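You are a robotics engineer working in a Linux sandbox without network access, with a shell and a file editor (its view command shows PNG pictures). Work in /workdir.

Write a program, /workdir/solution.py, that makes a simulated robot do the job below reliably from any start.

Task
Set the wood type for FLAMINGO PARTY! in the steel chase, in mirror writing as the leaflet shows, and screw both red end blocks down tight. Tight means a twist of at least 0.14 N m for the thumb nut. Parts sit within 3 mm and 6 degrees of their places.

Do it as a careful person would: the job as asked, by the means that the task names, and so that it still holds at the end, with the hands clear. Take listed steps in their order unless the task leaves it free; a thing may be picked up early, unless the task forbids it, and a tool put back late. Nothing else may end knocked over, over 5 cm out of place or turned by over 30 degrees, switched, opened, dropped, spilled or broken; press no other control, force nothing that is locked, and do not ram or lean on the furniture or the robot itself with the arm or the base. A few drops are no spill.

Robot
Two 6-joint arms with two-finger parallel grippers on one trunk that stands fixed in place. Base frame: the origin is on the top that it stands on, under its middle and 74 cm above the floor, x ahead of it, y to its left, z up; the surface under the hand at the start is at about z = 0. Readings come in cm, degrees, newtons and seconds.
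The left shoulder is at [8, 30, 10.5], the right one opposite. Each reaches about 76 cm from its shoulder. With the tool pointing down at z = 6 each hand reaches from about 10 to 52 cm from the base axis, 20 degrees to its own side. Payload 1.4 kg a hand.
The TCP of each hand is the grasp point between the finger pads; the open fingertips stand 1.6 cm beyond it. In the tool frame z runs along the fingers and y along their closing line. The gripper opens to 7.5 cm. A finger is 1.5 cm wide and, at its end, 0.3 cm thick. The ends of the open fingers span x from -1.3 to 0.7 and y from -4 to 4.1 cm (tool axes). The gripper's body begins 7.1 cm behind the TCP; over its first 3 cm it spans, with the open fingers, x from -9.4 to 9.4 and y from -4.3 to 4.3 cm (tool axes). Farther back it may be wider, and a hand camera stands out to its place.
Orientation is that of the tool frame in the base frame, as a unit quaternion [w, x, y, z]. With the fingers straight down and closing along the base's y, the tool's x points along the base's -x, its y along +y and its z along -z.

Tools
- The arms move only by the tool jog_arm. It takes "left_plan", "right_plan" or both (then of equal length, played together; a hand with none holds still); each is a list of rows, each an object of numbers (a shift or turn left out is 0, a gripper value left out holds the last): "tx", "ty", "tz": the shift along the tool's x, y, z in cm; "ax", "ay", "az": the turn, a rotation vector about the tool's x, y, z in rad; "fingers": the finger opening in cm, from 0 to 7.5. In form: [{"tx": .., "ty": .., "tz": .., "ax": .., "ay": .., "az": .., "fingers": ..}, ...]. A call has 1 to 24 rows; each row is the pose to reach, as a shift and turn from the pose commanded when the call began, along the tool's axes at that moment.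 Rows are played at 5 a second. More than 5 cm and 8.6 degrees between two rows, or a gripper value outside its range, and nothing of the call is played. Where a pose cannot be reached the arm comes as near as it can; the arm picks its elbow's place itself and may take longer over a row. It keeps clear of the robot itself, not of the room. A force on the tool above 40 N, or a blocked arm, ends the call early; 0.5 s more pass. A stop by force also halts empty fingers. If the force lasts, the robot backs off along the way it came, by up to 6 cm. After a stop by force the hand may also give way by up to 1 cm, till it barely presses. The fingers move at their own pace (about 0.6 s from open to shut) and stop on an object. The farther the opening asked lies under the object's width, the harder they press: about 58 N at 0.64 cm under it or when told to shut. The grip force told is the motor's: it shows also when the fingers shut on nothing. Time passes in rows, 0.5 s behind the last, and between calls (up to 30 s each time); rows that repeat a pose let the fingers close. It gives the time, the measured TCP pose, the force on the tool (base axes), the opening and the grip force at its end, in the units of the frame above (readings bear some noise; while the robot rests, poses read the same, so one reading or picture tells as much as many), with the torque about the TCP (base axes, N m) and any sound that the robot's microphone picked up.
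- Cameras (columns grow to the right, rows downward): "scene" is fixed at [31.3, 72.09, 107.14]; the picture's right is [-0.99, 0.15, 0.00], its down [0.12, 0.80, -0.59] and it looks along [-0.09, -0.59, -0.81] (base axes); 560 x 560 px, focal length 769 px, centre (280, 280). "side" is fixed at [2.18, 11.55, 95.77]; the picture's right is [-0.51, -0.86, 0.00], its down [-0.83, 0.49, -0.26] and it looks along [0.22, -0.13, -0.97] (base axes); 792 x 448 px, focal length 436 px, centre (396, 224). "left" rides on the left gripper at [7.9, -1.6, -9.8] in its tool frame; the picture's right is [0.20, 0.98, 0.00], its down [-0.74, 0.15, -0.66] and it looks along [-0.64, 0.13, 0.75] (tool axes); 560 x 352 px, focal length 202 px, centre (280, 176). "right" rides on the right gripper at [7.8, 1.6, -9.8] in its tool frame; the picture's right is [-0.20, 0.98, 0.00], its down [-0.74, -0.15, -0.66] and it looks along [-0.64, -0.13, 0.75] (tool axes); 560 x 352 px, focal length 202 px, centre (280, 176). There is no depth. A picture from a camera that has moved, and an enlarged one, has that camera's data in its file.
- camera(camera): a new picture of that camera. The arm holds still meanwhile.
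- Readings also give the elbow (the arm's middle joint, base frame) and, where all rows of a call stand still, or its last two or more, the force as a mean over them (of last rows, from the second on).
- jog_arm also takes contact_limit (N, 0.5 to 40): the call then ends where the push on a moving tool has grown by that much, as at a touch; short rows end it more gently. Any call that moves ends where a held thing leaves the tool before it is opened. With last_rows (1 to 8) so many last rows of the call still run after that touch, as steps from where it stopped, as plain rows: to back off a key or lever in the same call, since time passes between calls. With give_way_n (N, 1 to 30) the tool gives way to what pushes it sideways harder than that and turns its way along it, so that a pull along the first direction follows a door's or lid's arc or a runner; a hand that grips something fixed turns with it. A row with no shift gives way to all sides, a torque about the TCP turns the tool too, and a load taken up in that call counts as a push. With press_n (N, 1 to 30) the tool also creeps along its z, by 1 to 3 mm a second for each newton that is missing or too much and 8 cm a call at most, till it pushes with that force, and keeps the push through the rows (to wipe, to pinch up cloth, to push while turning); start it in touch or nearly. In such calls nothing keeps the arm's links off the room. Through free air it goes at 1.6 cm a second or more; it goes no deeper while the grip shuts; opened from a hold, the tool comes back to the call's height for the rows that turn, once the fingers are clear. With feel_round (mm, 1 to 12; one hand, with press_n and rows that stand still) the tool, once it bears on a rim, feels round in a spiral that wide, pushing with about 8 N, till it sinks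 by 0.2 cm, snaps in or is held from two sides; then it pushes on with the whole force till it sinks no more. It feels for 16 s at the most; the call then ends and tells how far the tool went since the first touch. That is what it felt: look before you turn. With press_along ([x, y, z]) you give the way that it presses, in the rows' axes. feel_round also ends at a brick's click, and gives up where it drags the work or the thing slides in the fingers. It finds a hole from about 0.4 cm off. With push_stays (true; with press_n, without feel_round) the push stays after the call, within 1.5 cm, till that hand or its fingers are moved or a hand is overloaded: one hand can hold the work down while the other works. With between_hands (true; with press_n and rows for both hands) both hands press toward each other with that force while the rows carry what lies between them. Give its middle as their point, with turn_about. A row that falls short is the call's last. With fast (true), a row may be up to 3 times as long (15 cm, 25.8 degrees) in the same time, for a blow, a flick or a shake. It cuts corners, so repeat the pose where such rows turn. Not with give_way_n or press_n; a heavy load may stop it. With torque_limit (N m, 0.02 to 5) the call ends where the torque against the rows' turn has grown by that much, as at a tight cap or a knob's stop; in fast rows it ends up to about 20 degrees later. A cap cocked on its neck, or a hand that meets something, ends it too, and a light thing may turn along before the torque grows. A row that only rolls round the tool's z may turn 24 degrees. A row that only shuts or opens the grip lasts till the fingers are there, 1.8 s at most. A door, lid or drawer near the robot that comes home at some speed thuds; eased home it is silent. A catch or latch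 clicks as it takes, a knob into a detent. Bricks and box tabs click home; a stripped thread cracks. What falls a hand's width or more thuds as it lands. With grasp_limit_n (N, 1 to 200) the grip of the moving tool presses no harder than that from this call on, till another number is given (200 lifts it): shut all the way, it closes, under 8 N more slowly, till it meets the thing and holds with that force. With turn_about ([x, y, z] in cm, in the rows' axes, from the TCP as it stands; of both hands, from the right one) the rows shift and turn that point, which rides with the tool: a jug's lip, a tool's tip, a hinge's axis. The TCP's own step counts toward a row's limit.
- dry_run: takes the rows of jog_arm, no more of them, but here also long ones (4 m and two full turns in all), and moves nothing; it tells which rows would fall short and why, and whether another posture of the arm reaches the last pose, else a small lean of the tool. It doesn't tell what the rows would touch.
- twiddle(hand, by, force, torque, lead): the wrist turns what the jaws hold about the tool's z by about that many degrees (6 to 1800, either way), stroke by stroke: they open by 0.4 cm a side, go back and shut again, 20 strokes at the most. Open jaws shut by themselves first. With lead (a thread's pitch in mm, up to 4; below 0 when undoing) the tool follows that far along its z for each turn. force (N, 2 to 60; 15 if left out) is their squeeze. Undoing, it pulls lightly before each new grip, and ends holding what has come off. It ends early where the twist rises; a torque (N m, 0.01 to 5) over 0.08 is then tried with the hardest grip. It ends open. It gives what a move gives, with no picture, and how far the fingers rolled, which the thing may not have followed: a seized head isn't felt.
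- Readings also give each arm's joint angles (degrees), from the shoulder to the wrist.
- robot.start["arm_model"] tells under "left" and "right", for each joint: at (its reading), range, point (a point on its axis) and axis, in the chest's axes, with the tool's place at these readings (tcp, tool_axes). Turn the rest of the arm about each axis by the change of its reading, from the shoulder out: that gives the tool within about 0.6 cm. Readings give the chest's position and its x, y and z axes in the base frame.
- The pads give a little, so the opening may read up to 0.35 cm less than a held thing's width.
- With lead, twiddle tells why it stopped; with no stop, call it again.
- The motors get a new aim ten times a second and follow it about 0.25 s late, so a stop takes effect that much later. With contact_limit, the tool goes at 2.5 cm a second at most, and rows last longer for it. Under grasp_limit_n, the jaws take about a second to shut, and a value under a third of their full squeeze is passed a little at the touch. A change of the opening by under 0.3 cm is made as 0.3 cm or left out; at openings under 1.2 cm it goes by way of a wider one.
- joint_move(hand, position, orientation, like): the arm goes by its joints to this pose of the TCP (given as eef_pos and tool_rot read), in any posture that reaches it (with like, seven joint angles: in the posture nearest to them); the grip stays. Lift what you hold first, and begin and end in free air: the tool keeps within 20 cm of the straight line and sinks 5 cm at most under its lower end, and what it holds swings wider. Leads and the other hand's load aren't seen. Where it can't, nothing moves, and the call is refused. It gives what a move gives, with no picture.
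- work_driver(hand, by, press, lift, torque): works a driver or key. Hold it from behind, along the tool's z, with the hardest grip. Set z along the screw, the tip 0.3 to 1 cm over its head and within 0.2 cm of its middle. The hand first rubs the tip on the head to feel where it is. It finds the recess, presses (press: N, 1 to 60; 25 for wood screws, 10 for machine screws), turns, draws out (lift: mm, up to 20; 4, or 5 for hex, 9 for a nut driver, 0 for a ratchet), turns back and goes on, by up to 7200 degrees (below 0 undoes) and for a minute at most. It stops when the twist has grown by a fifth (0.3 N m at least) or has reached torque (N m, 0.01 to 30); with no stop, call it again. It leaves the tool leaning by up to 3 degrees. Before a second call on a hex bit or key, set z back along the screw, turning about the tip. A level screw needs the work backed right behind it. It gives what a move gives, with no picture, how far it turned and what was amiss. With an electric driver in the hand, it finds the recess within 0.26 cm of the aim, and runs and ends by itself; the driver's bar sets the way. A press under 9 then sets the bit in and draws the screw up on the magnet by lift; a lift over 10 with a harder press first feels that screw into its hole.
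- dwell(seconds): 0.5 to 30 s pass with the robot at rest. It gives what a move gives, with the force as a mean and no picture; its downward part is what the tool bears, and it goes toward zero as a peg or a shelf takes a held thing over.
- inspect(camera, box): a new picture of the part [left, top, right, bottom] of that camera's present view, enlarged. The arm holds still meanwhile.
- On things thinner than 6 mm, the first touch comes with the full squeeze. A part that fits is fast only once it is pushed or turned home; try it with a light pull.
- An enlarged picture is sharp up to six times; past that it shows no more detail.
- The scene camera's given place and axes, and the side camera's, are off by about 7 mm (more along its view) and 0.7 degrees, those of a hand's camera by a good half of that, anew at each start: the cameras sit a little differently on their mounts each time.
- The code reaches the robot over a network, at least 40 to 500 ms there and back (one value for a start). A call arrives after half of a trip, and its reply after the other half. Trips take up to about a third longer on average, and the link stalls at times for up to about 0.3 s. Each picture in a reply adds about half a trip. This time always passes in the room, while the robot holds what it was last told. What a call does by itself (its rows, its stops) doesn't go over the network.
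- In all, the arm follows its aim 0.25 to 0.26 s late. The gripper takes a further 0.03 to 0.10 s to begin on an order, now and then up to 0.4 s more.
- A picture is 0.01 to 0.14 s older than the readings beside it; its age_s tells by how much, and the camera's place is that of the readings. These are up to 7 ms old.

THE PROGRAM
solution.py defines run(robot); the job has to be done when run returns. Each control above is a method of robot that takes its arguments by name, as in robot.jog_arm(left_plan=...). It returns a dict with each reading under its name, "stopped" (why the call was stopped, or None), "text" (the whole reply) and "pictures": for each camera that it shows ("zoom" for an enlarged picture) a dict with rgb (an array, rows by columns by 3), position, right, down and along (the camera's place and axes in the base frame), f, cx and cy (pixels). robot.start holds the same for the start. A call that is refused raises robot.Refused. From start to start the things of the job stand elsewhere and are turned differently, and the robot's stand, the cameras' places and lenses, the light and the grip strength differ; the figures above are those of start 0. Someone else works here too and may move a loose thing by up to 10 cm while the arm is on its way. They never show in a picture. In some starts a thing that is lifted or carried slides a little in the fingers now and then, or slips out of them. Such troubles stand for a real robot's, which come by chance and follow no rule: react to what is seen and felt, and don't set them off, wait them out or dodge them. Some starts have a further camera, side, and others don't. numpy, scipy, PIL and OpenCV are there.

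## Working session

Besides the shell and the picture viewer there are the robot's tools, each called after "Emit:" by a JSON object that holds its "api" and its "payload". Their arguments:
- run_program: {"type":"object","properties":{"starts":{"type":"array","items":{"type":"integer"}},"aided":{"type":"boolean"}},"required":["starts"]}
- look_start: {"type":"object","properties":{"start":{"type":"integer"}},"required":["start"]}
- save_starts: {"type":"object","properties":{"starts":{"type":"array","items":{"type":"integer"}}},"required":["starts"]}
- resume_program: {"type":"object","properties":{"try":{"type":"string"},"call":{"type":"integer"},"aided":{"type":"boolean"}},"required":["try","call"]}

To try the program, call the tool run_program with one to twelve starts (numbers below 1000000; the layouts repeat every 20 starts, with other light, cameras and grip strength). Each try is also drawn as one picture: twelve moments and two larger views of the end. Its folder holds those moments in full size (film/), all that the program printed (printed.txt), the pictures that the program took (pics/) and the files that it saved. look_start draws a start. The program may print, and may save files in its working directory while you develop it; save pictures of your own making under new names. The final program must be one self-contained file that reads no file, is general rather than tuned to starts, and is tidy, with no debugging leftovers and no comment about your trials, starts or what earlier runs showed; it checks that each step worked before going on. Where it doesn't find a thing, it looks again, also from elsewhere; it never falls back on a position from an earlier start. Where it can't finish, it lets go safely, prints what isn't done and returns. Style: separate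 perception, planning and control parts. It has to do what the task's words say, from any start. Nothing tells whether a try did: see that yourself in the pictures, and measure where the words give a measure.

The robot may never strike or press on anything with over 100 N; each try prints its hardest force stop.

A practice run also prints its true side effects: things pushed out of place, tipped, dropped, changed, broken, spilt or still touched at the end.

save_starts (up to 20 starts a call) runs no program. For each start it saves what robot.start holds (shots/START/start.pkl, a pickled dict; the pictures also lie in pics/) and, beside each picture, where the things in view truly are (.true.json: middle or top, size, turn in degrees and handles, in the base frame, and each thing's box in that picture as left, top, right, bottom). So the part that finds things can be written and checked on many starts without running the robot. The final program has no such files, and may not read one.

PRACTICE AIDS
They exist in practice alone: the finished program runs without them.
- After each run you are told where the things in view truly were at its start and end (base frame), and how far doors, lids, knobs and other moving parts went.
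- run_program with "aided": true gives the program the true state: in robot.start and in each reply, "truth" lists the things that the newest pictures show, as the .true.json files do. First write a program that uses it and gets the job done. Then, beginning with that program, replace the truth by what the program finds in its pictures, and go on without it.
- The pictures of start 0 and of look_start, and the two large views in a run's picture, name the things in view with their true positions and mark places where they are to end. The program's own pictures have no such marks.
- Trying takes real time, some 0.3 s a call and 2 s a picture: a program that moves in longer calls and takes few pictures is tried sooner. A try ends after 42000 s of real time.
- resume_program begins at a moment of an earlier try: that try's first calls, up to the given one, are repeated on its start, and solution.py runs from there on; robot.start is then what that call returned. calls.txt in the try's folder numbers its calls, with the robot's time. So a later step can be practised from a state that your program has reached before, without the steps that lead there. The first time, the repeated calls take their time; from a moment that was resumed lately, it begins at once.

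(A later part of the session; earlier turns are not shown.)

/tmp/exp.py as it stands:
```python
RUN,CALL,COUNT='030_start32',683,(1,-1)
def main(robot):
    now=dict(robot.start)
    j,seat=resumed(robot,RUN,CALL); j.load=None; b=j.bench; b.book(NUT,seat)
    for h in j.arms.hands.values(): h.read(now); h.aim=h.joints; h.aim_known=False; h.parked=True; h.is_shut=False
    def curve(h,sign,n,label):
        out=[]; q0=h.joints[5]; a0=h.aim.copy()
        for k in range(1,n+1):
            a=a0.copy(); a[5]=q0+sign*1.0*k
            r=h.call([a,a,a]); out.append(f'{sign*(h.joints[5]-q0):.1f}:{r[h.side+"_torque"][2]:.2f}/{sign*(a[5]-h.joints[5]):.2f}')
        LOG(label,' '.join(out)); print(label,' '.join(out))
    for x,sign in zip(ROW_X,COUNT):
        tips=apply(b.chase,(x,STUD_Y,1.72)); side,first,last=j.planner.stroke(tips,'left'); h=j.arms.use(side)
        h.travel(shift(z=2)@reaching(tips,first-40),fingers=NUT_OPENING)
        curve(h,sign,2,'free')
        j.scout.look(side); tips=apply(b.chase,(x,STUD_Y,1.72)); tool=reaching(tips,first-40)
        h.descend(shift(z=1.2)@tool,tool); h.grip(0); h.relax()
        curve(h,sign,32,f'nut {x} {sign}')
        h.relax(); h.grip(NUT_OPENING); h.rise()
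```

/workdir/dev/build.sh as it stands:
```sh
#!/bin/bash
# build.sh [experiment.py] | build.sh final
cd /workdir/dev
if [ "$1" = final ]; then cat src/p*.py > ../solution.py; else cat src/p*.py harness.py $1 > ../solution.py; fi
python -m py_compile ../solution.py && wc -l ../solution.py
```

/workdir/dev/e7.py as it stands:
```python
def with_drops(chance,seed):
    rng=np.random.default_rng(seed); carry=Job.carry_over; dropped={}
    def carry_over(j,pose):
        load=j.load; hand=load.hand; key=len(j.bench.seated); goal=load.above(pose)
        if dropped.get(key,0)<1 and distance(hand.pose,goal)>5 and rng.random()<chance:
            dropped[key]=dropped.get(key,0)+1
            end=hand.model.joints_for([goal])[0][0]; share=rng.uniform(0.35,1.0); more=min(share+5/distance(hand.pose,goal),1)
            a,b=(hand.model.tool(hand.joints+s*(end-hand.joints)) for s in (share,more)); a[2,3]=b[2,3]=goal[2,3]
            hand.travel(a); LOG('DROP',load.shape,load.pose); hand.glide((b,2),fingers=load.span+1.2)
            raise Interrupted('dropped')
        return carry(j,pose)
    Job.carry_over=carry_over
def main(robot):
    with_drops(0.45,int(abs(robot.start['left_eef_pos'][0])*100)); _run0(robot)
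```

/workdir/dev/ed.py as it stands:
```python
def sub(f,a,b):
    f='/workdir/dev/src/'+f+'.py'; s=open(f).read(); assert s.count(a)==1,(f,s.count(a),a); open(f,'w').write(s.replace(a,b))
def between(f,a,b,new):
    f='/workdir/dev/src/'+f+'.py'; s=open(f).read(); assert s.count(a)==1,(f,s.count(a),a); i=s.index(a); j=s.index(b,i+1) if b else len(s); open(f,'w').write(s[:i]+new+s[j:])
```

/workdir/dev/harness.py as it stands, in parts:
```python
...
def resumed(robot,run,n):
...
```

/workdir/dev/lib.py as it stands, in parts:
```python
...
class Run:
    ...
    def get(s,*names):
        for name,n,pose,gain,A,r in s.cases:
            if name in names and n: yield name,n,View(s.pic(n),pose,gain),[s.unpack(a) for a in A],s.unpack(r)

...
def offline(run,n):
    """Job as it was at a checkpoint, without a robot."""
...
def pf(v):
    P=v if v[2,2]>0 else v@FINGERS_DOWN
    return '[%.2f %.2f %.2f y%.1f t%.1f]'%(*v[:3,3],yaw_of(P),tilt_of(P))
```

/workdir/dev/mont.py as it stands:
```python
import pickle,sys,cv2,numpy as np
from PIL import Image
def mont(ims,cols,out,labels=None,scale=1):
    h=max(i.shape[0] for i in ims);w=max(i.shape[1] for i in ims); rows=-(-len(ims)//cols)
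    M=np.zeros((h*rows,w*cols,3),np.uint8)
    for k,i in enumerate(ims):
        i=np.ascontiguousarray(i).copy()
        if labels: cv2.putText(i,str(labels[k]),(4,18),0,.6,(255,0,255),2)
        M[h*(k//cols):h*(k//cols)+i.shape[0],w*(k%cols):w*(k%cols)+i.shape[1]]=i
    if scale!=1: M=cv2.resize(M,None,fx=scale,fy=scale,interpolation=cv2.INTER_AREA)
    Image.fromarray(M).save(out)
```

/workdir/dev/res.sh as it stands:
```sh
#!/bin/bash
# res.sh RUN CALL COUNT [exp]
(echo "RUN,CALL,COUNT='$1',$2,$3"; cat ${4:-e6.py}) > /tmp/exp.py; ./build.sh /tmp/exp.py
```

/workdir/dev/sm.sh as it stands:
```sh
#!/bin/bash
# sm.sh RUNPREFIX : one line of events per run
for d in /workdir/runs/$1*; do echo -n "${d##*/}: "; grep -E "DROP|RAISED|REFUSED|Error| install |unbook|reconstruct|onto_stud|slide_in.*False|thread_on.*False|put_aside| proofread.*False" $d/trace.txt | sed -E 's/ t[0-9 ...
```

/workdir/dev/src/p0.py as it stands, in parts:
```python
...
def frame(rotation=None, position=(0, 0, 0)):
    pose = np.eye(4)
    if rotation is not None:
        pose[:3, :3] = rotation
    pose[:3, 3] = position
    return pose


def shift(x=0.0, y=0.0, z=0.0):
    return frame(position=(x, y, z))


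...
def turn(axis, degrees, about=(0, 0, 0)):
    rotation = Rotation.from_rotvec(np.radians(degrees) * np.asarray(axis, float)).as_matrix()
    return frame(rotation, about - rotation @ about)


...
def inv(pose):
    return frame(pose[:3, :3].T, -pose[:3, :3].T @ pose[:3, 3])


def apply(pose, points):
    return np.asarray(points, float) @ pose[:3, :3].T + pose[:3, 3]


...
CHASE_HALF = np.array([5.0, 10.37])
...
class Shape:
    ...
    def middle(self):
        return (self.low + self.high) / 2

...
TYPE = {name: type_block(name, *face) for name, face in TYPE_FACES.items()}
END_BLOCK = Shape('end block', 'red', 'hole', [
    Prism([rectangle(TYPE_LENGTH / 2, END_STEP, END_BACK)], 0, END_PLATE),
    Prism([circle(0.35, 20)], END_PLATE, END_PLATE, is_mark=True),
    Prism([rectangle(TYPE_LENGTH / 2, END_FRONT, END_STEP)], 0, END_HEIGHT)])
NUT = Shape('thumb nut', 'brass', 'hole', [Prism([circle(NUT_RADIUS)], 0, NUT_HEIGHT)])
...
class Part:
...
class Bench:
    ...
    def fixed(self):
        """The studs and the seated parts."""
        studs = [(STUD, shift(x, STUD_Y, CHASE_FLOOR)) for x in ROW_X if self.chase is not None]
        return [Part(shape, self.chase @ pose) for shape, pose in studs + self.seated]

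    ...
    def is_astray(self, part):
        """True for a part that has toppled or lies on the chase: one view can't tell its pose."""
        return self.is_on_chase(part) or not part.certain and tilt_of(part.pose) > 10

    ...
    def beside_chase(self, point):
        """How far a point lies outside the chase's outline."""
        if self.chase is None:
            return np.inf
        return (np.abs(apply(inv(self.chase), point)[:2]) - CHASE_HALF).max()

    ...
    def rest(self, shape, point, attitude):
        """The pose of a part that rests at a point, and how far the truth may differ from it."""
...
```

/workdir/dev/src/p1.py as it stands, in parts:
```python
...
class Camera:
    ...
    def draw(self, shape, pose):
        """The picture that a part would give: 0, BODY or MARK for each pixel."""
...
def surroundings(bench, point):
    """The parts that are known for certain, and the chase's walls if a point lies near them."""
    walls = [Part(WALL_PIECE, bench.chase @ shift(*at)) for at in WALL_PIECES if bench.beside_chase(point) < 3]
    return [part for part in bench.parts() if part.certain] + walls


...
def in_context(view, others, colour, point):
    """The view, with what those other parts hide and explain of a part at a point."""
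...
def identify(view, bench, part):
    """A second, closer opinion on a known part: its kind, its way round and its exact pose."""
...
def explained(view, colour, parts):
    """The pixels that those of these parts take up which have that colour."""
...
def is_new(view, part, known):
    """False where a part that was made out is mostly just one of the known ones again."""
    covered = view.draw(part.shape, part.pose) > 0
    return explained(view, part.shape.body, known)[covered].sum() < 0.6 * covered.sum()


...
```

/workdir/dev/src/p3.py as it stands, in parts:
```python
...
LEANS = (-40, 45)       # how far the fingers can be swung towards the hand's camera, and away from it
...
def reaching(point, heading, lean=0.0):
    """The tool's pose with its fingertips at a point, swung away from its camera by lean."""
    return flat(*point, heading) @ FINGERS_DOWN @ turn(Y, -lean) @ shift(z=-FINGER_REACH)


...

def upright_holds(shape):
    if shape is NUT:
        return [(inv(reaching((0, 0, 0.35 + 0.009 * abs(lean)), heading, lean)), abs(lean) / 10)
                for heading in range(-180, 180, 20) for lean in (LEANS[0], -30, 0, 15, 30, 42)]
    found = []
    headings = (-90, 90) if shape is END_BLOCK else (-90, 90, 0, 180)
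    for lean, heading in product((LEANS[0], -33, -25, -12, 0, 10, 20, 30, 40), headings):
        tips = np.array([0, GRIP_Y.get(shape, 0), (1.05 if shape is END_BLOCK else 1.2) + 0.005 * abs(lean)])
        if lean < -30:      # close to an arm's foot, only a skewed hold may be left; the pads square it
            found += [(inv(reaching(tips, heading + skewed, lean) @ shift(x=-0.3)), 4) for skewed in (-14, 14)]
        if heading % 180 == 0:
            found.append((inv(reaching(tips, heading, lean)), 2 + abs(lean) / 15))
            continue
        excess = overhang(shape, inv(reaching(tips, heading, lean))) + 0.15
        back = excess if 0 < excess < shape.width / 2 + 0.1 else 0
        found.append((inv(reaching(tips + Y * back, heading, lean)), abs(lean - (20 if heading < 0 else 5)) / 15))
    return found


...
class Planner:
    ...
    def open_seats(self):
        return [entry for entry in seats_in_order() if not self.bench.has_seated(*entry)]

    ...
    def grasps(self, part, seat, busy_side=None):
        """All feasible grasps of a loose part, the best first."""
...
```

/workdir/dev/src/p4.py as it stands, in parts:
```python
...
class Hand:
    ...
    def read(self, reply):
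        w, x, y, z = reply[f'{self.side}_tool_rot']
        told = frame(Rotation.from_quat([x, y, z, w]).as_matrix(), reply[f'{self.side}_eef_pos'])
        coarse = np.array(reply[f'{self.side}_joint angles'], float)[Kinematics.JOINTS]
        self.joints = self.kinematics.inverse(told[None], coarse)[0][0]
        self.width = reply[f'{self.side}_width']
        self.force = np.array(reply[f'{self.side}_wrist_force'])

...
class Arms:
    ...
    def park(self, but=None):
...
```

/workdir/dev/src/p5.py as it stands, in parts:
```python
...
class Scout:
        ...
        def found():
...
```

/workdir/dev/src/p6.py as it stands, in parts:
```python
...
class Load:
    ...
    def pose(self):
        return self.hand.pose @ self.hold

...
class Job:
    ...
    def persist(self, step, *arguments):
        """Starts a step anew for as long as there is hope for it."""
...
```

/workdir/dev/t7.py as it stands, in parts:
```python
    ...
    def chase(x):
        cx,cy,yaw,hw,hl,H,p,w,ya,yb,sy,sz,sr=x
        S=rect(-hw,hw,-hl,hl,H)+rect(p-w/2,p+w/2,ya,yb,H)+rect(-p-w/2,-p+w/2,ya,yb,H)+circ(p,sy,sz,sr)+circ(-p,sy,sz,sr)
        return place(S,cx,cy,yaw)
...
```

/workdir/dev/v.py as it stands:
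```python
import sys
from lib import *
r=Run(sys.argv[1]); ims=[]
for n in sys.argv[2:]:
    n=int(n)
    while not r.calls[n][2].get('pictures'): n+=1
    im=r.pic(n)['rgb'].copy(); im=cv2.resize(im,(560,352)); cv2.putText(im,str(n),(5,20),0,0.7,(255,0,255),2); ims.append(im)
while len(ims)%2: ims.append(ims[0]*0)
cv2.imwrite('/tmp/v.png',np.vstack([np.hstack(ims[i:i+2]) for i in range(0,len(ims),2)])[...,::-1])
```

```bash
cd /workdir/dev; python v.py 034_start31 969 978; cp /tmp/v.png /tmp/a.png; python v.py 034_start25 1257 1258; python -c "
import cv2,numpy as np
cv2.imwrite('/tmp/v.png',np.vstack([cv2.imread('/tmp/a.png'),cv2.imread('/tmp/v.png')]))"; sed -n '469,728p' src/p1.py
```

```text
def shortlist(view, point, candidates, slack, count):
    """The best of many (shape, pose) guesses near a point, each slid to its best place."""
    scale = 12
    radius = max(shape.radius for shape, _ in candidates)
    patch = Patch(view, candidates[0][0], point, 1.15 * radius + slack, scale)
    margin = round(slack * scale)
    ranked = []
    for shape, pose in candidates:
        stencil = patch.coverage(shape, pose)[margin:-margin, margin:-margin]
        _, score, _, at = cv2.minMaxLoc(cv2.matchTemplate(patch.votes, stencil, cv2.TM_CCORR))
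        ranked.append((score, shape, pose, (np.array(at) - margin) * patch.FINE))
    ranked.sort(key=lambda entry: -entry[0])
    chosen = []
    for _, shape, pose, slide in ranked:
        if not any(shape is s and angle_between(pose, p) < 18 for s, p in chosen):
            middle = apply(pose, shape.middle)
            moved = patch.camera.on_plane(patch.camera.project(middle) + slide, middle[2])
            chosen.append((shape, shift(*(moved - middle)) @ pose))
        if len(chosen) == count:
            break
    return chosen


def recognise(view, bench, colour, point):
    """The loose part of that colour near a point, by trying every kind in every direction."""
    excess = np.abs(point[:2]) - MAT_HALF
    outward = np.eye(3)[np.argmax(excess)] * np.sign(point)
    candidates = []
    for shape in SHAPES_BY_COLOUR[colour]:
        for tilt in (0, 20) if -0.8 < excess.max() < 2 else (0,):
            for yaw in range(0, 1 if shape is NUT else 360, 15):
                attitude = turn(np.cross(Z, outward), tilt) @ turn(Z, yaw)
                candidates.append((shape, bench.rest(shape, point, attitude)[0]))
    fits = [fit_loose([view], bench, *entry) for entry in shortlist(view, point, candidates, 1.2, 6)]
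    part = confirm(view, best_of(fits))
    missing = bench.missing(colour, point)
    if part.quality >= GOOD_FIT + 0.1 or not 0 < len(missing) <= 3:
        return part
    on_mat, on_chase, on_type = (view.on_plane(view.project(point), z) for z in (1.0, 2.0, 3.7))
    middles = [on_mat if bench.beside_chase(on_chase) > 1 else on_chase]
    if any(np.linalg.norm(other.centre[:2] - on_type[:2]) < 2 for other in bench.fixed()):
        middles.append(on_type)
    return best_of([part] + [recognise_fallen([view], bench, missing, middle) for middle in middles])


def surroundings(bench, point):
    """The parts that are known for certain, and the chase's walls if a point lies near them."""
    walls = [Part(WALL_PIECE, bench.chase @ shift(*at)) for at in WALL_PIECES if bench.beside_chase(point) < 3]
    return [part for part in bench.parts() if part.certain] + walls


def behind_type(view, bench, shape, pose):
    """The view of a part at its seat. An end block lies so low that the set type may hide some of it."""
    if shape is not END_BLOCK:
        return view
    blocks = [part for part in bench.fixed() if part.shape.body == 'wood']
    return in_context(view, blocks, shape.body, apply(pose, shape.middle))


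def in_context(view, others, colour, point):
    """The view, with what those other parts hide and explain of a part at a point."""
    shown = [part for part in others if view.shows(part.centre, -part.shape.radius)]
    expected, hidden = np.zeros((2, *view.size[::-1]), np.uint8)
    for part in sorted(shown, key=lambda part: -view.depth(part.centre)):
        drawn = view.draw(part.shape, part.pose)
        if part.shape.body == colour:
            expected = np.where(drawn, drawn, expected)
        if view.depth(part.centre) < view.depth(point):
            hidden |= drawn
    play = np.ones((round(0.2 * view.scale(point)) | 1,) * 2)
    shape, result = SHAPES_BY_COLOUR[colour][0], copy(view)
    result.hidden, result.known_scores = hidden > 0, {}
    result.accounted = sum(view.colours[name] * cv2.dilate(np.uint8(expected == label), play)
                           for name, label in ((shape.body, BODY), (shape.mark, MARK)))
    return result


def recognise_fallen(views, bench, shapes, middle, guesses=()):
    """A part of one of these kinds in any attitude, also where it lies on the chase or its type."""
    views = [in_context(view, surroundings(bench, middle), shapes[0].body, middle) for view in views]
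    candidates = [(shape, shift(*middle) @ attitude @ shift(*-shape.middle))
                  for shape in shapes for attitude in ALL_ATTITUDES]
    guesses = [*guesses, *(entry for view in views for entry in shortlist(view, middle, candidates, 1.2, 8))]
    fits = [fit_fallen(views, bench, *entry) for entry in guesses]
    for _ in range(2):      # a box looks much the same on any of its faces: try them all
        best = best_of(fits)
        turned = [judge(views, shape, best.pose @ shift(*best.shape.middle) @ quarter @ shift(*-shape.middle))
                  for shape in shapes for quarter in QUARTER_TURNS]
        fits += [fit_fallen(views, bench, part.shape, part.pose) for part in sorted(turned, key=merit)[-6:]]
    best = best_of(fits)
    return replace(confirm(views[0], best), certain=False) if best.is_upright else best


def fit_fallen(views, bench, shape, pose, freedom=spread(0.7, 15)):
    """Fits a part that may lean on anything."""
    part = fit_part(views, shape, pose, freedom, 0.45)
    if shape is NUT:
        axis = part.pose[:3, 2] * np.sign(part.pose[2, 2])
        level = unit(np.cross(Z + 1e-3 * X, axis))
        part.pose = frame(np.c_[level, np.cross(axis, level), axis], part.centre) @ shift(*-shape.middle)
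    core = apply(part.pose, 0.7 * shape.corners + 0.3 * shape.middle)
    if (core[:, 2] < bench.floor(core)).any():
        part.evidence *= 0.7
    if not bench.is_on_chase(part):
        lying = bench.fallen(shape, part.pose)
        middle = views[0].on_plane(views[0].project(part.centre), lying.centre[2])
        resting = fit_loose(views, bench, shape, shift(*(middle - lying.centre)) @ lying.pose)
        part = resting if resting.quality > part.quality - 0.06 / len(views) else part
    return replace(part, certain=False)


def fit_loose(views, bench, shape, pose):
    """Fits a loose part, given that it rests on something."""
    return fit_part(views, shape, *bench.rest(shape, apply(pose, shape.middle), frame(pose[:3, :3])))


def reconstruct(views, bench, part):
    """How a part that has gone astray truly lies, by views from several sides."""
    colour, others = part.shape.body, bench.parts()
    grid = np.mgrid[-2:2:0.2, -2:2:0.2, 0.2:4.4:0.2].reshape(3, -1).T + part.centre * (1, 1, 0)
    votes = sum(sample(cv2.GaussianBlur(unexplained(view, colour, others), (0, 0), 0.7 * view.scale(part.centre)),
                       view.project(grid)) for view in views)
    middle = grid[np.argmax(votes - 0.02 * np.linalg.norm(grid - part.centre, axis=1))]
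    shapes = bench.missing(colour, part.centre)[:4] or [part.shape]
    return recognise_fallen(views, bench, shapes, middle, [(part.shape, part.pose)])


def confirm(view, part):
    """Says how certain a part's kind is. A letter with no top or bottom stays the way it lies."""
    part = replace(part, certain=part.quality > GOOD_FIT + 0.06 and view.elevation(part.centre) > 33)
    if part.shape in LOOKALIKES:
        part = tell_by_gap(view, part)
    if part.shape.name in SAME_UPSIDE_DOWN and part.pose[0, 0] < 0:
        return replace(part, pose=part.pose @ turn(Z, 180))
    return part


def tell_by_gap(view, part):
    """Tells I from ! by the gap over the dot."""
    patch = Patch(view, part.shape, part.centre, 2.2, 50)
    bar = patch.coverage(TYPE['I'], part.pose)
    woodiness = []
    for pose in (part.pose, part.pose @ turn(Z, 180)):
        gap = np.uint8(patch.coverage(TYPE['!'], pose)[..., 0] - bar[..., 0] > 0.9)
        core = cv2.erode(gap, np.ones((5, 5))) > 0
        if core.sum() < 15:
            return replace(part, certain=False)
        woodiness.append((patch.votes[core].mean(0) @ (0.5, -0.5), pose))
    most, pose = max(woodiness, key=lambda entry: entry[0])
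    return replace(part, shape=TYPE['!' if most > 0 else 'I'], pose=pose, certain=part.certain and abs(most) > 0.4)


def identify(view, bench, part):
    """A second, closer opinion on a known part: its kind, its way round and its exact pose."""
    middle, colour = part.centre, part.shape.body
    if bench.is_astray(part):
        view = in_context(view, surroundings(bench, middle), colour, middle)
        return fit_fallen([view], bench, part.shape, part.pose, spread(0.04, 1))
    attitudes = [frame(part.pose[:3, :3]) @ turn(Z, yaw) for yaw in (0, 180)[:1 + (colour == 'wood')]]
    candidates = [(shape, bench.rest(shape, middle, attitude)[0])
                  for shape in SHAPES_BY_COLOUR[colour] for attitude in attitudes]
    fits = [fit_loose([view], bench, *entry) for entry in shortlist(view, middle, candidates, 0.9, 4)]
    found = confirm(view, best_of(fits))
    if found.quality > GOOD_FIT + 0.1 and part.may_be(found.shape):
        return found
    return best_of([found, recognise(view, bench, colour, middle)])


def fit_held(view, tool, shape, hold):
    """A part between the fingers. It can only have slid along the pads or swung between them."""
    closing, along = np.abs(hold[1:3, :3]) > 0.7
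    sideways = apply(hold, shape.edges[0])[:, 1] * np.sign(apply(inv(tool), view.pose[:3, 3])[1])
    off_pads = sideways < sideways.max() - 0.25     # the finger on the camera's side hides a strip
    freedom = spread(np.where(closing, 0.1, np.where(along, 0.08, 0.2)), np.where(closing, 4, 1))
    part = fit_part([view], shape, tool @ hold, freedom, usable=off_pads)
    if part.quality > 0.62 and distance(part.pose, tool @ hold) < 0.4:
        return part
    swings = [(shape, tool @ turn(Y, angle, Z * 1.2) @ hold) for angle in range(-48, 49, 8)]
    freedom = spread(np.where(closing, 0.06, 0.6), np.where(closing, 12, 1.5))
    fits = [fit_part([view], shape, pose, freedom)
            for _, pose in shortlist(view, apply(tool @ hold, shape.middle), swings, 1.0, 3)]
    return max([part] + fits, key=lambda fit: merit(fit) * np.exp(-angle_between(fit.pose, tool @ hold) / 90))


def fit_seated(view, shape, pose):
    """A part in the chase: type may stand off along its row, a part on a stud may stand high."""
    play = (0.15, 0.5, 0.1) if shape.body == 'wood' else (0.07, 0.07, 0.6)
    part = fit_part([view], shape.when_seated, pose, spread(play, 3), 0.5)
    if shape.body == 'wood':    # its neighbours hide its body: only the face counts
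        part = judge([view], replace(shape, prisms=shape.prisms[1:]), part.pose)
    return replace(part, shape=shape)


def merit(part):
    return part.evidence * abs(part.quality)


def best_of(parts):
    return max(parts, key=merit)


def is_gone(view, part):
    """True where the picture shows mostly bare mat or table in a part's place."""
    covered = view.draw(part.shape, part.pose) > 0
    return (view.colours['green'] + view.colours['steel'])[covered].mean() > 0.4


def explained(view, colour, parts):
    """The pixels that those of these parts take up which have that colour."""
    mask = np.zeros(view.size[::-1], np.uint8)
    for part in parts:
        if part.shape.body == colour and view.shows(part.centre, -part.shape.radius):
            mask |= view.draw(part.shape, part.pose)
    return cv2.dilate(mask, np.ones((3, 3))) > 0


def is_new(view, part, known):
    """False where a part that was made out is mostly just one of the known ones again."""
    covered = view.draw(part.shape, part.pose) > 0
    return explained(view, part.shape.body, known)[covered].sum() < 0.6 * covered.sum()


def unexplained(view, colour, known):
    """How much each pixel looks like a part of that colour, other than the known ones."""
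    image = view.colours[colour].copy()
    if colour == 'wood':
        image += view.colours['ink'] * ramp(cv2.blur(image, (7, 7)), 0.15, 0.4)
    image[explained(view, colour, known)] = 0
    return image


def spots(view, colour, known):
    """Places in the work area where a colour shows that the known parts don't explain."""
    step, height = 0.25, 0.7 if colour == 'brass' else 1.2
    plan = view.from_above(unexplained(view, colour, known), height, WORK_AREA[0] - 2, WORK_AREA[1] + 2, step)
    plan = cv2.GaussianBlur(plan, (0, 0), 0.8 / step)
    peaks = np.argwhere((plan == cv2.dilate(plan, np.ones((9, 9)))) & (plan > 0.27))
    points = np.c_[WORK_AREA[0] - 2 + step * peaks, np.full(len(peaks), height)]
    within = ((points[:, :2] > WORK_AREA[0]) & (points[:, :2] < WORK_AREA[1])).all(1)
    return points[within][np.argsort(-plan[tuple(peaks[within].T)])]


def find_fingertip(view, expected):
    """The pixel of a fingertip's outermost corner, which points to the top of the picture."""
    scale = view.focal / 13
    dark = cv2.morphologyEx(np.uint8(view.colours['ink'] > 0.5), cv2.MORPH_OPEN, np.ones((3, 3)))
    _, pieces = cv2.connectedComponents(dark)
    rows, columns = np.indices(dark.shape)
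    near = np.hypot(columns - expected[0], rows - expected[1]) < 1.8 * scale
    fingers = np.intersect1d(pieces[near], pieces[-1])
    finger = near & np.isin(pieces, fingers[fingers > 0])
    if not finger.any():
        return None
    top = rows[finger].min()
    slices = [columns[finger & (rows == round(top + cm * scale))] for cm in (0.12, 0.4)]
    if not (0.12 < len(slices[0]) / scale < 0.55 and 0.3 < len(slices[1]) / scale < 0.95):
        return None
    return np.array([slices[0].mean(), top - 0.5])
```

View /tmp/v.png

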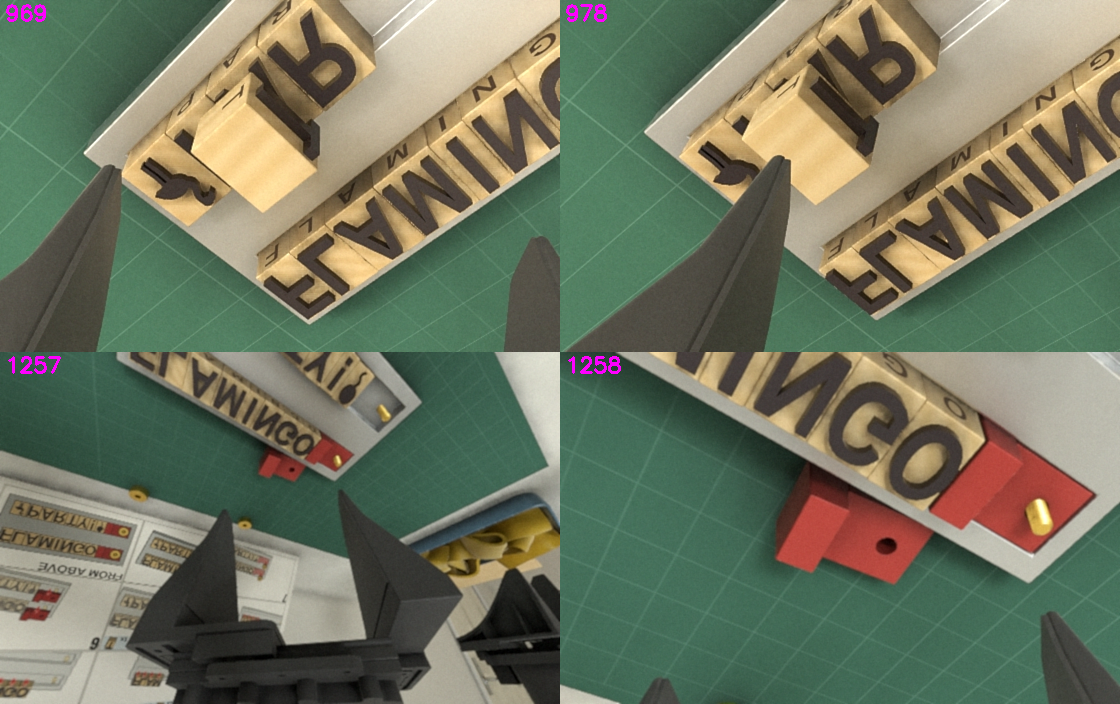

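```bash
cd /workdir/dev; cat > t66.py <<'E'
from lib import *
for run in sorted(sum((glob.glob(f'/workdir/runs/{r}_start*') for r in sys.argv[1:]),[])):
    r=Run(run); out=[]
    for name,n,v,A,p in r.get('recognise'):
        b=A[0]
        if p.quality>0.7 and not is_new(v,p,b.fixed()):
            out.append(f'{n}:{p.shape.name[:3]} q{p.quality:.2f} e{p.evidence:.1f} d{min(np.linalg.norm(p.centre-o.centre) for o in b.fixed()):.1f}')
    print(os.path.basename(run),'; '.join(out))
E
python t66.py 030 034
cat > t67.py <<'E'
from lib import *
j,seat=offline('034_start25',1258); b=j.bench; rng=np.random.default_rng(0); b.loose=[]
for shape in (END_BLOCK,NUT,TYPE['I'],TYPE['F'],TYPE['M']):
  for upright in (1,0):
    bad=[];N=16
    for k in range(N):
        att=turn(Z,90*rng.integers(4)+rng.normal()*8)@(np.eye(4) if upright else [turn(X,90),turn(X,-90),turn(Y,90),turn(Y,-90)][rng.integers(4)])
        c=apply(att@shift(*-shape.middle),shape.corners); ax=int(rng.random()<.3); sg=rng.choice([-1,1])
        p=np.r_[rng.uniform(-1,1,2)*CHASE_HALF,0]; p[ax]=sg*(CHASE_HALF[ax]+(-sg*c[:,ax]).max()+0.05)
        part=Part(shape,b.rest(shape,apply(b.chase,p),frame(b.chase[:3,:3])@att)[0],certain=bool(upright)); b.loose=[part]
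        if not j.planner.grasps(part,seat): bad.append(pf(inv(b.chase)@part.pose))
    print(shape.name,upright,len(bad),'/',N,*bad[:4])
E
time python t67.py
```

```text
030_start20 
030_start22 
030_start25 
030_start27 
030_start29 
030_start31 
030_start32 
030_start38 
034_start20 
034_start22 
034_start25 
034_start29 
034_start31 969:T q0.98 e0.0 d1.3; 978:bal q0.75 e0.0 d1.3; 988:T q0.99 e0.0 d1.5; 1003:T q0.95 e0.0 d1.2
034_start38 
end block 1 5 / 16 [3.36 11.75 -0.01 y-91.7 t0.0] [7.03 -3.37 -0.01 y-167.9 t0.0] [-6.41 -10.44 -0.00 y-176.6 t0.0] [6.67 -1.15 -0.01 y-174.5 t0.0]
end block 0 1 / 16 [5.06 7.09 3.39 y89.4 t90.0]
thumb nut 1 0 / 16
thumb nut 0 0 / 16
I 1 0 / 16
I 0 0 / 16
F 1 0 / 16
F 0 0 / 16
M 1 0 / 16
M 0 0 / 16
real	1m54.494s
user	1m54.593s
sys	0m0.088s
```

```bash
cd /workdir/dev; python - <<'E'
from ed import *
sub('p1','''    covered = view.draw(part.shape, part.pose) > 0
    return explained(view, part.shape.body, known)[covered].sum() < 0.6 * covered.sum()
''','''    covered = view.draw(part.shape, part.pose) > 0
    apart = all(np.linalg.norm(other.centre - part.centre) > (3 if other.shape is part.shape else 1)
                for other in known)
    return apart and part.quality > 0.88 or explained(view, part.shape.body, known)[covered].sum() < 0.6 * covered.sum()
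''')
sub('p3','''    found = []
    headings = (-90, 90) if shape is END_BLOCK else (-90, 90, 0, 180)
    for lean, heading in product((LEANS[0], -33, -25, -12, 0, 10, 20, 30, 40), headings):
        tips =''','''    found = []
    for lean, heading in product((LEANS[0], -33, -25, -12, 0, 10, 20, 30, 40), (-90, 90, 0, 180)):
        if shape is END_BLOCK and heading % 180 == 0:       # lengthwise, only its low plate offers a grip
            found.append((inv(reaching((0, shape.middle[1], low_tips(lean)), heading, lean)), 3 + abs(lean) / 15))
            continue
        tips =''')
sub('p3','''(0, 0, 0.35 + 0.009 * abs(lean))''','''(0, 0, low_tips(lean))''')
sub('p3','''def upright_holds(shape):
''','''def low_tips(lean):
    """How close to the mat the fingertips can go."""
    return 0.35 + 0.009 * abs(lean)


def upright_holds(shape):
''')
E
sed -i 's/for shape in (END_BLOCK,.*/for shape in (END_BLOCK,END_BLOCK):/' t67.py; python t67.py; python t66.py 034 | grep 31; grep CKPT ../runs/034_start25/trace.txt | grep -E "^#12[0-9][0-9]" | head -5;  grep CKPT ../runs/034_start31/trace.txt | tail -2; cat e6.py
```

```text
end block 1 0 / 16
end block 0 1 / 16 [5.06 7.09 3.39 y89.4 t90.0]
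end block 1 0 / 16
end block 0 0 / 16
034_start31 978:bal q0.75 e0.0 d1.3
#1206 t2033 CKPT fetch end block
#1217 t2059 CKPT bring_to_seat [-2.70 8.31 0.42 y0.0 t0.0]
#1237 t2079 CKPT fetch end block
#1258 t2129 CKPT fetch end block
#1272 t2142 CKPT fetch end block
#951 t1244 CKPT fetch T
#960 t1254 CKPT bring_to_seat [-2.70 -0.84 0.42 y0.0 t0.0]
def main(robot):
    j,seat=resumed(robot,RUN,CALL)
    for _ in range(COUNT):
        if j.planner.open_seats(): j.persist(j.install_next)
    j.arms.park()
```

```bash
cd /workdir/dev; cat > e11.py <<'E'
def main(robot):
    now=dict(robot.start)
    j,seat=resumed(robot,RUN,CALL); j.load=None
    for h in j.arms.hands.values(): h.read(now); h.aim=h.joints; h.aim_known=False; h.is_shut=False
    j.last_seen=j.arms.hands[j.arms.busy_side].pose[:3,3]; j.upset=True
    for _ in range(COUNT):
        if j.planner.open_seats(): j.persist(j.install_next)
    j.arms.park()
E
./res.sh 034_start25 1258 1
```

```text
2670 ../solution.py
```

Emit:
{"api": "resume_program", "payload": {"try": "034_start25", "call": 1258}}

```text
start 25: the program ran to its end; ended at 2456 s after 174 calls; force stops 0; side effects: none; picture: runs/035_start25/film.png
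truly, at the start (base frame, cm): type chase middle [31.2, -4.3, 1.7], turned -90.0 degrees; letter block middle [26.7, -26.6, 1.8], turned -90.0 degrees; letter block middle [33.7, -21.0, 1.8], turned -90.0 degrees; letter block middle [40.7, 17.6, 1.8], turned -90.0 degrees; letter block middle [33.7, -26.6, 1.8], turned -90.0 degrees; letter block middle [40.7, 12.0, 1.8], turned -90.0 degrees; letter block middle [33.7, -32.2, 1.8], turned -90.0 degrees; letter block middle [40.7, -26.6, 1.8], turned -90.0 degrees; letter block middle [33.7, 17.6, 1.8], turned -90.0 degrees; flamingo block middle [33.7, 23.2, 1.8], turned -90.0 degrees; letter block middle [26.7, 12.0, 1.8], turned -90.0 degrees; letter block middle [17.9, -32.9, 1.2], turned -7.0 degrees; letter block middle [33.7, 12.0, 1.8], turned -90.0 degrees; letter block middle [26.7, -21.0, 1.8], turned -90.0 degrees; letter block middle [26.7, 23.2, 1.8], turned -90.0 degrees; exclamation block middle [40.7, -21.0, 1.8], turned -90.0 degrees
truly, at the end (base frame, cm): type chase middle [31.1, -4.4, 1.7], turned -90.0 degrees; letter block middle [33.8, -13.0, 2.2], turned -90.0 degrees; letter block middle [33.8, -11.4, 2.2], turned -90.0 degrees; letter block middle [33.8, -9.6, 2.2], turned -90.0 degrees; letter block middle [33.8, -7.6, 2.2], turned -90.0 degrees; letter block middle [33.8, -6.0, 2.2], turned -90.0 degrees; letter block middle [33.8, -4.5, 2.2], turned -90.0 degrees; letter block middle [33.8, -2.6, 2.2], turned -90.0 degrees; letter block middle [33.8, -0.6, 2.2], turned -90.0 degrees; flamingo block middle [28.4, -12.7, 2.2], turned -90.0 degrees; letter block middle [28.3, -10.9, 2.2], turned -90.0 degrees; letter block middle [28.3, -9.0, 2.2], turned -90.0 degrees; letter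 block middle [28.4, -7.1, 2.2], turned -90.0 degrees; letter block middle [28.4, -5.2, 2.2], turned -90.0 degrees; letter block middle [28.4, -3.4, 2.2], turned -90.0 degrees; exclamation block middle [28.4, -1.9, 2.2], turned -90.0 degrees
calls 174 t 2455.8 cpu 66
```

```bash
cd /workdir/dev; W=130 ./sm.sh 035; ./res.sh 034_start31 960 1 e11.py
```

```text
035_start25: #14 end block needs another grasp #42 R:end block? q0.88 t0 #46 end block needs another grasp #74 R:end block? q0.89 t0 #78 end block needs another grasp #97 R:end block? q0.87 t0 #101 end block needs another grasp #120 R:end block? q0.88 t0 #128 end block regrasp aside [en] 
2673 ../solution.py
```

Emit:
{"api": "resume_program", "payload": {"try": "034_start31", "call": 965}}

```text
start 31: the program ran to its end; ended at 1368 s after 81 calls; force stops 0; side effects: none; picture: runs/036_start31/film.png
truly, at the start (base frame, cm): type chase middle [25.7, 6.1, 1.7], turned -93.0 degrees; letter block middle [20.2, -15.9, 1.8], turned -93.0 degrees; letter block middle [27.4, -10.6, 1.8], turned -93.0 degrees; letter block middle [36.3, 27.6, 1.8], turned -93.0 degrees; letter block middle [27.2, -16.2, 1.8], turned -93.0 degrees; letter block middle [43.1, 14.9, 1.8], turned 117.0 degrees; letter block middle [26.9, -21.8, 1.8], turned -93.0 degrees; letter block middle [34.2, -16.6, 1.8], turned -93.0 degrees; letter block middle [29.3, 27.9, 1.8], turned -93.0 degrees; flamingo block middle [29.5, 33.5, 1.8], turned -93.0 degrees; letter block middle [22.0, 22.6, 1.8], turned -93.0 degrees; letter block middle [21.7, -28.0, 1.5], turned -8.0 degrees; letter block middle [29.0, 22.3, 1.8], turned -93.0 degrees; letter block middle [20.5, -10.3, 1.8], turned -93.0 degrees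; letter block middle [22.5, 33.8, 1.8], turned -93.0 degrees; exclamation block middle [34.4, -11.0, 1.8], turned -93.0 degrees
truly, at the end (base frame, cm): type chase middle [25.7, 6.1, 1.7], turned -93.0 degrees; letter block middle [28.0, -2.6, 2.2], turned -93.0 degrees; letter block middle [28.0, -1.1, 2.2], turned -93.0 degrees; letter block middle [22.8, 1.6, 2.2], turned -93.0 degrees; letter block middle [28.2, 2.8, 2.2], turned -93.0 degrees; letter block middle [28.3, 4.4, 2.2], turned -93.0 degrees; letter block middle [28.3, 5.9, 2.2], turned -93.0 degrees; letter block middle [28.4, 7.7, 2.2], turned -93.0 degrees; letter block middle [28.6, 9.7, 2.2], turned -93.0 degrees; flamingo block middle [22.5, -2.1, 2.2], turned -93.0 degrees; letter block middle [22.7, -0.3, 2.2], turned -93.0 degrees; letter block middle [28.1, 0.7, 2.2], turned -93.0 degrees; letter block middle [22.9, 3.5, 2.2], turned -93.0 degrees; letter block middle [23.0, 5.4, 2.2], turned -93.0 degrees; letter block middle [22.5, 33.8, 1.8], turned -93.0 degrees; exclamation block middle [34.4, -11.0, 1.8], turned -93.0 degrees
calls 81 t 1368.3 cpu 15
```

```bash
cd /workdir/dev; W=130 ./sm.sh 036
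```

```text
036_start31: #22 R:T? q0.97 t89 #31 T regrasp aside [T] 
```

```bash
cd /workdir/dev; grep -E "choose_grasp|identify|reconstruct|RAISED|recognise" ../runs/035_start25/trace.txt | cut -c1-200 | head -30
```

```text
#11 t2133 choose_grasp  end block [-2.70 8.31 0.42 y0.0 t0.0] -> (G(right c9.7 d0 o5.9 [1.53 4.39 1.95 y5.3 t0.0]) <end block? q0.74 [1.42 5.54 -0.00 y5.3 t0.0]>)
#14 t2142 recognise -> <end block? q0.84 [0.50 5.41 1.30 y8.2 t90.0]>
#14 t2142 identify -> <end block? q0.84 [0.50 5.41 1.30 y8.2 t90.0]>
#14 t2142 fetch RAISED Interrupted('the end block needs another grasp')
#42 t2187 reconstruct -> <end block? q0.88 [1.42 5.53 -0.00 y5.4 t0.0]>
#43 t2187 choose_grasp  end block [-2.70 8.31 0.42 y0.0 t0.0] -> (G(right c10.3 d0 o5.9 [1.26 4.35 2.01 y5.4 t10.0]) <end block? q0.88 [1.42 5.53 -0.00 y5.4 t0.0]>)
#46 t2204 recognise -> <end block? q0.87 [1.31 5.36 0.14 y-5.8 t14.1]>
#46 t2204 identify -> <end block? q0.87 [1.31 5.36 0.14 y-5.8 t14.1]>
#46 t2204 fetch RAISED Interrupted('the end block needs another grasp')
#74 t2251 reconstruct -> <end block? q0.89 [1.42 5.52 -0.00 y5.4 t0.1]>
#75 t2251 choose_grasp  end block [-2.70 8.31 0.42 y0.0 t0.0] -> (G(right c11.0 d0 o5.9 [0.98 4.33 2.03 y5.4 t20.0]) <end block? q0.89 [1.42 5.52 -0.00 y5.4 t0.1]>)
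#78 t2267 recognise -> <end block? q0.80 [0.32 2.72 2.11 y-136.3 t67.5]>
#78 t2267 identify -> <end block? q0.80 [0.32 2.72 2.11 y-136.3 t67.5]>
#78 t2267 fetch RAISED Interrupted('the end block needs another grasp')
#97 t2307 reconstruct -> <end block? q0.87 [1.42 5.52 0.00 y5.3 t0.1]>
#98 t2307 choose_grasp  end block [-2.70 8.31 0.42 y0.0 t0.0] -> (G(right c11.6 d0 o5.9 [0.73 4.30 2.01 y5.3 t29.9]) <end block? q0.87 [1.42 5.52 0.00 y5.3 t0.1]>)
#101 t2323 recognise -> <end block? q0.75 [0.30 5.43 0.60 y-19.5 t25.8]>
#101 t2323 identify -> <end block? q0.75 [0.30 5.43 0.60 y-19.5 t25.8]>
#101 t2323 fetch RAISED Interrupted('the end block needs another grasp')
#120 t2363 reconstruct -> <end block? q0.88 [1.41 5.52 0.00 y5.4 t0.1]>
#121 t2363 choose_grasp  end block [-2.70 8.31 0.42 y0.0 t0.0] -> (G(right c9.7 d0 o5.9 [1.52 4.38 1.95 y5.4 t0.1]) <end block? q0.88 [1.41 5.52 0.00 y5.4 t0.1]>)
#124 t2379 recognise -> <end block? q0.87 [1.43 5.53 -0.01 y5.3 t0.1]>
#124 t2379 identify -> <end block? q0.87 [1.43 5.53 -0.01 y5.3 t0.1]>
#128 t2390 bring_to_seat RAISED Interrupted("the end block doesn't go into its place as it is held")
#150 t2417 choose_grasp  end block [-2.70 8.31 0.42 y0.0 t0.0] -> (G(left c1.3 d1 o4.0 [-10.00 15.25 2.65 y-90.0 t20.0]) <end block q1.00 [-10.00 17.15 0.00 y0.0 t0.0]>)
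#154 t2423 identify -> <end block q0.94 [-10.02 17.17 -0.02 y-0.2 t0.3]>
```

```bash
cd /workdir/dev; python - <<'E'
from ed import *
sub('p1','''    if bench.is_astray(part):
        view = in_context(view, surroundings(bench, middle), colour, middle)
        return fit_fallen''','''    if bench.is_astray(part) or bench.beside_chase(middle) < 2.5:
        view = in_context(view, surroundings(bench, middle), colour, middle)
    if bench.is_astray(part):
        return fit_fallen''')
E
cat > t68.py <<'E'
from lib import *
for run in sorted(sum((glob.glob(f'/workdir/runs/{r}_start*') for r in sys.argv[1:]),[])):
    r=Run(run)
    for name,n,v,A,p in r.get('identify'):
        b,part=A
        if not b.is_astray(part) and b.beside_chase(part.centre)<2.5:
            q=identify(v,b,part); print(os.path.basename(run),n,p.shape.name,f'q{p.quality:.2f}',pf(p.pose),'->',q.shape.name,f'q{q.quality:.2f}',pf(q.pose))
E
python t68.py 030 034 035
```

```text
030_start22 76 L q0.96 [-9.01 -12.29 0.02 y-4.2 t0.2] -> L q0.96 [-9.01 -12.29 0.02 y-4.2 t0.2]
034_start20 399 O q0.92 [-1.12 12.94 0.02 y0.1 t0.1] -> O q0.94 [-1.12 12.94 0.02 y0.0 t0.2]
034_start29 79 L q0.95 [-9.51 -11.94 0.01 y-1.8 t0.1] -> L q0.95 [-9.51 -11.94 0.01 y-1.8 t0.1]
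034_start29 335 N q0.94 [0.69 -11.20 0.01 y-0.0 t0.1] -> N q0.94 [0.69 -11.20 0.01 y-0.0 t0.1]
035_start25 14 end block q0.84 [0.50 5.41 1.30 y8.2 t90.0] -> end block q0.86 [1.42 5.54 -0.01 y5.4 t0.0]
035_start25 46 end block q0.87 [1.31 5.36 0.14 y-5.8 t14.1] -> end block q0.90 [1.43 5.54 -0.01 y5.3 t0.1]
035_start25 78 end block q0.80 [0.32 2.72 2.11 y-136.3 t67.5] -> end block q0.87 [1.42 5.54 -0.01 y5.2 t0.0]
035_start25 101 end block q0.75 [0.30 5.43 0.60 y-19.5 t25.8] -> end block q0.81 [1.42 5.53 -0.01 y5.1 t0.0]
035_start25 124 end block q0.87 [1.43 5.53 -0.01 y5.3 t0.1] -> end block q0.87 [1.43 5.53 -0.01 y5.3 t0.1]
```

```bash
cd /workdir/dev; rm -rf src_bak8; cp -r src src_bak8; sed -i "s/\*100)); _run0/*100)+7); _run0/" e7.py; ./build.sh e7.py
```

```text
2679 ../solution.py
```

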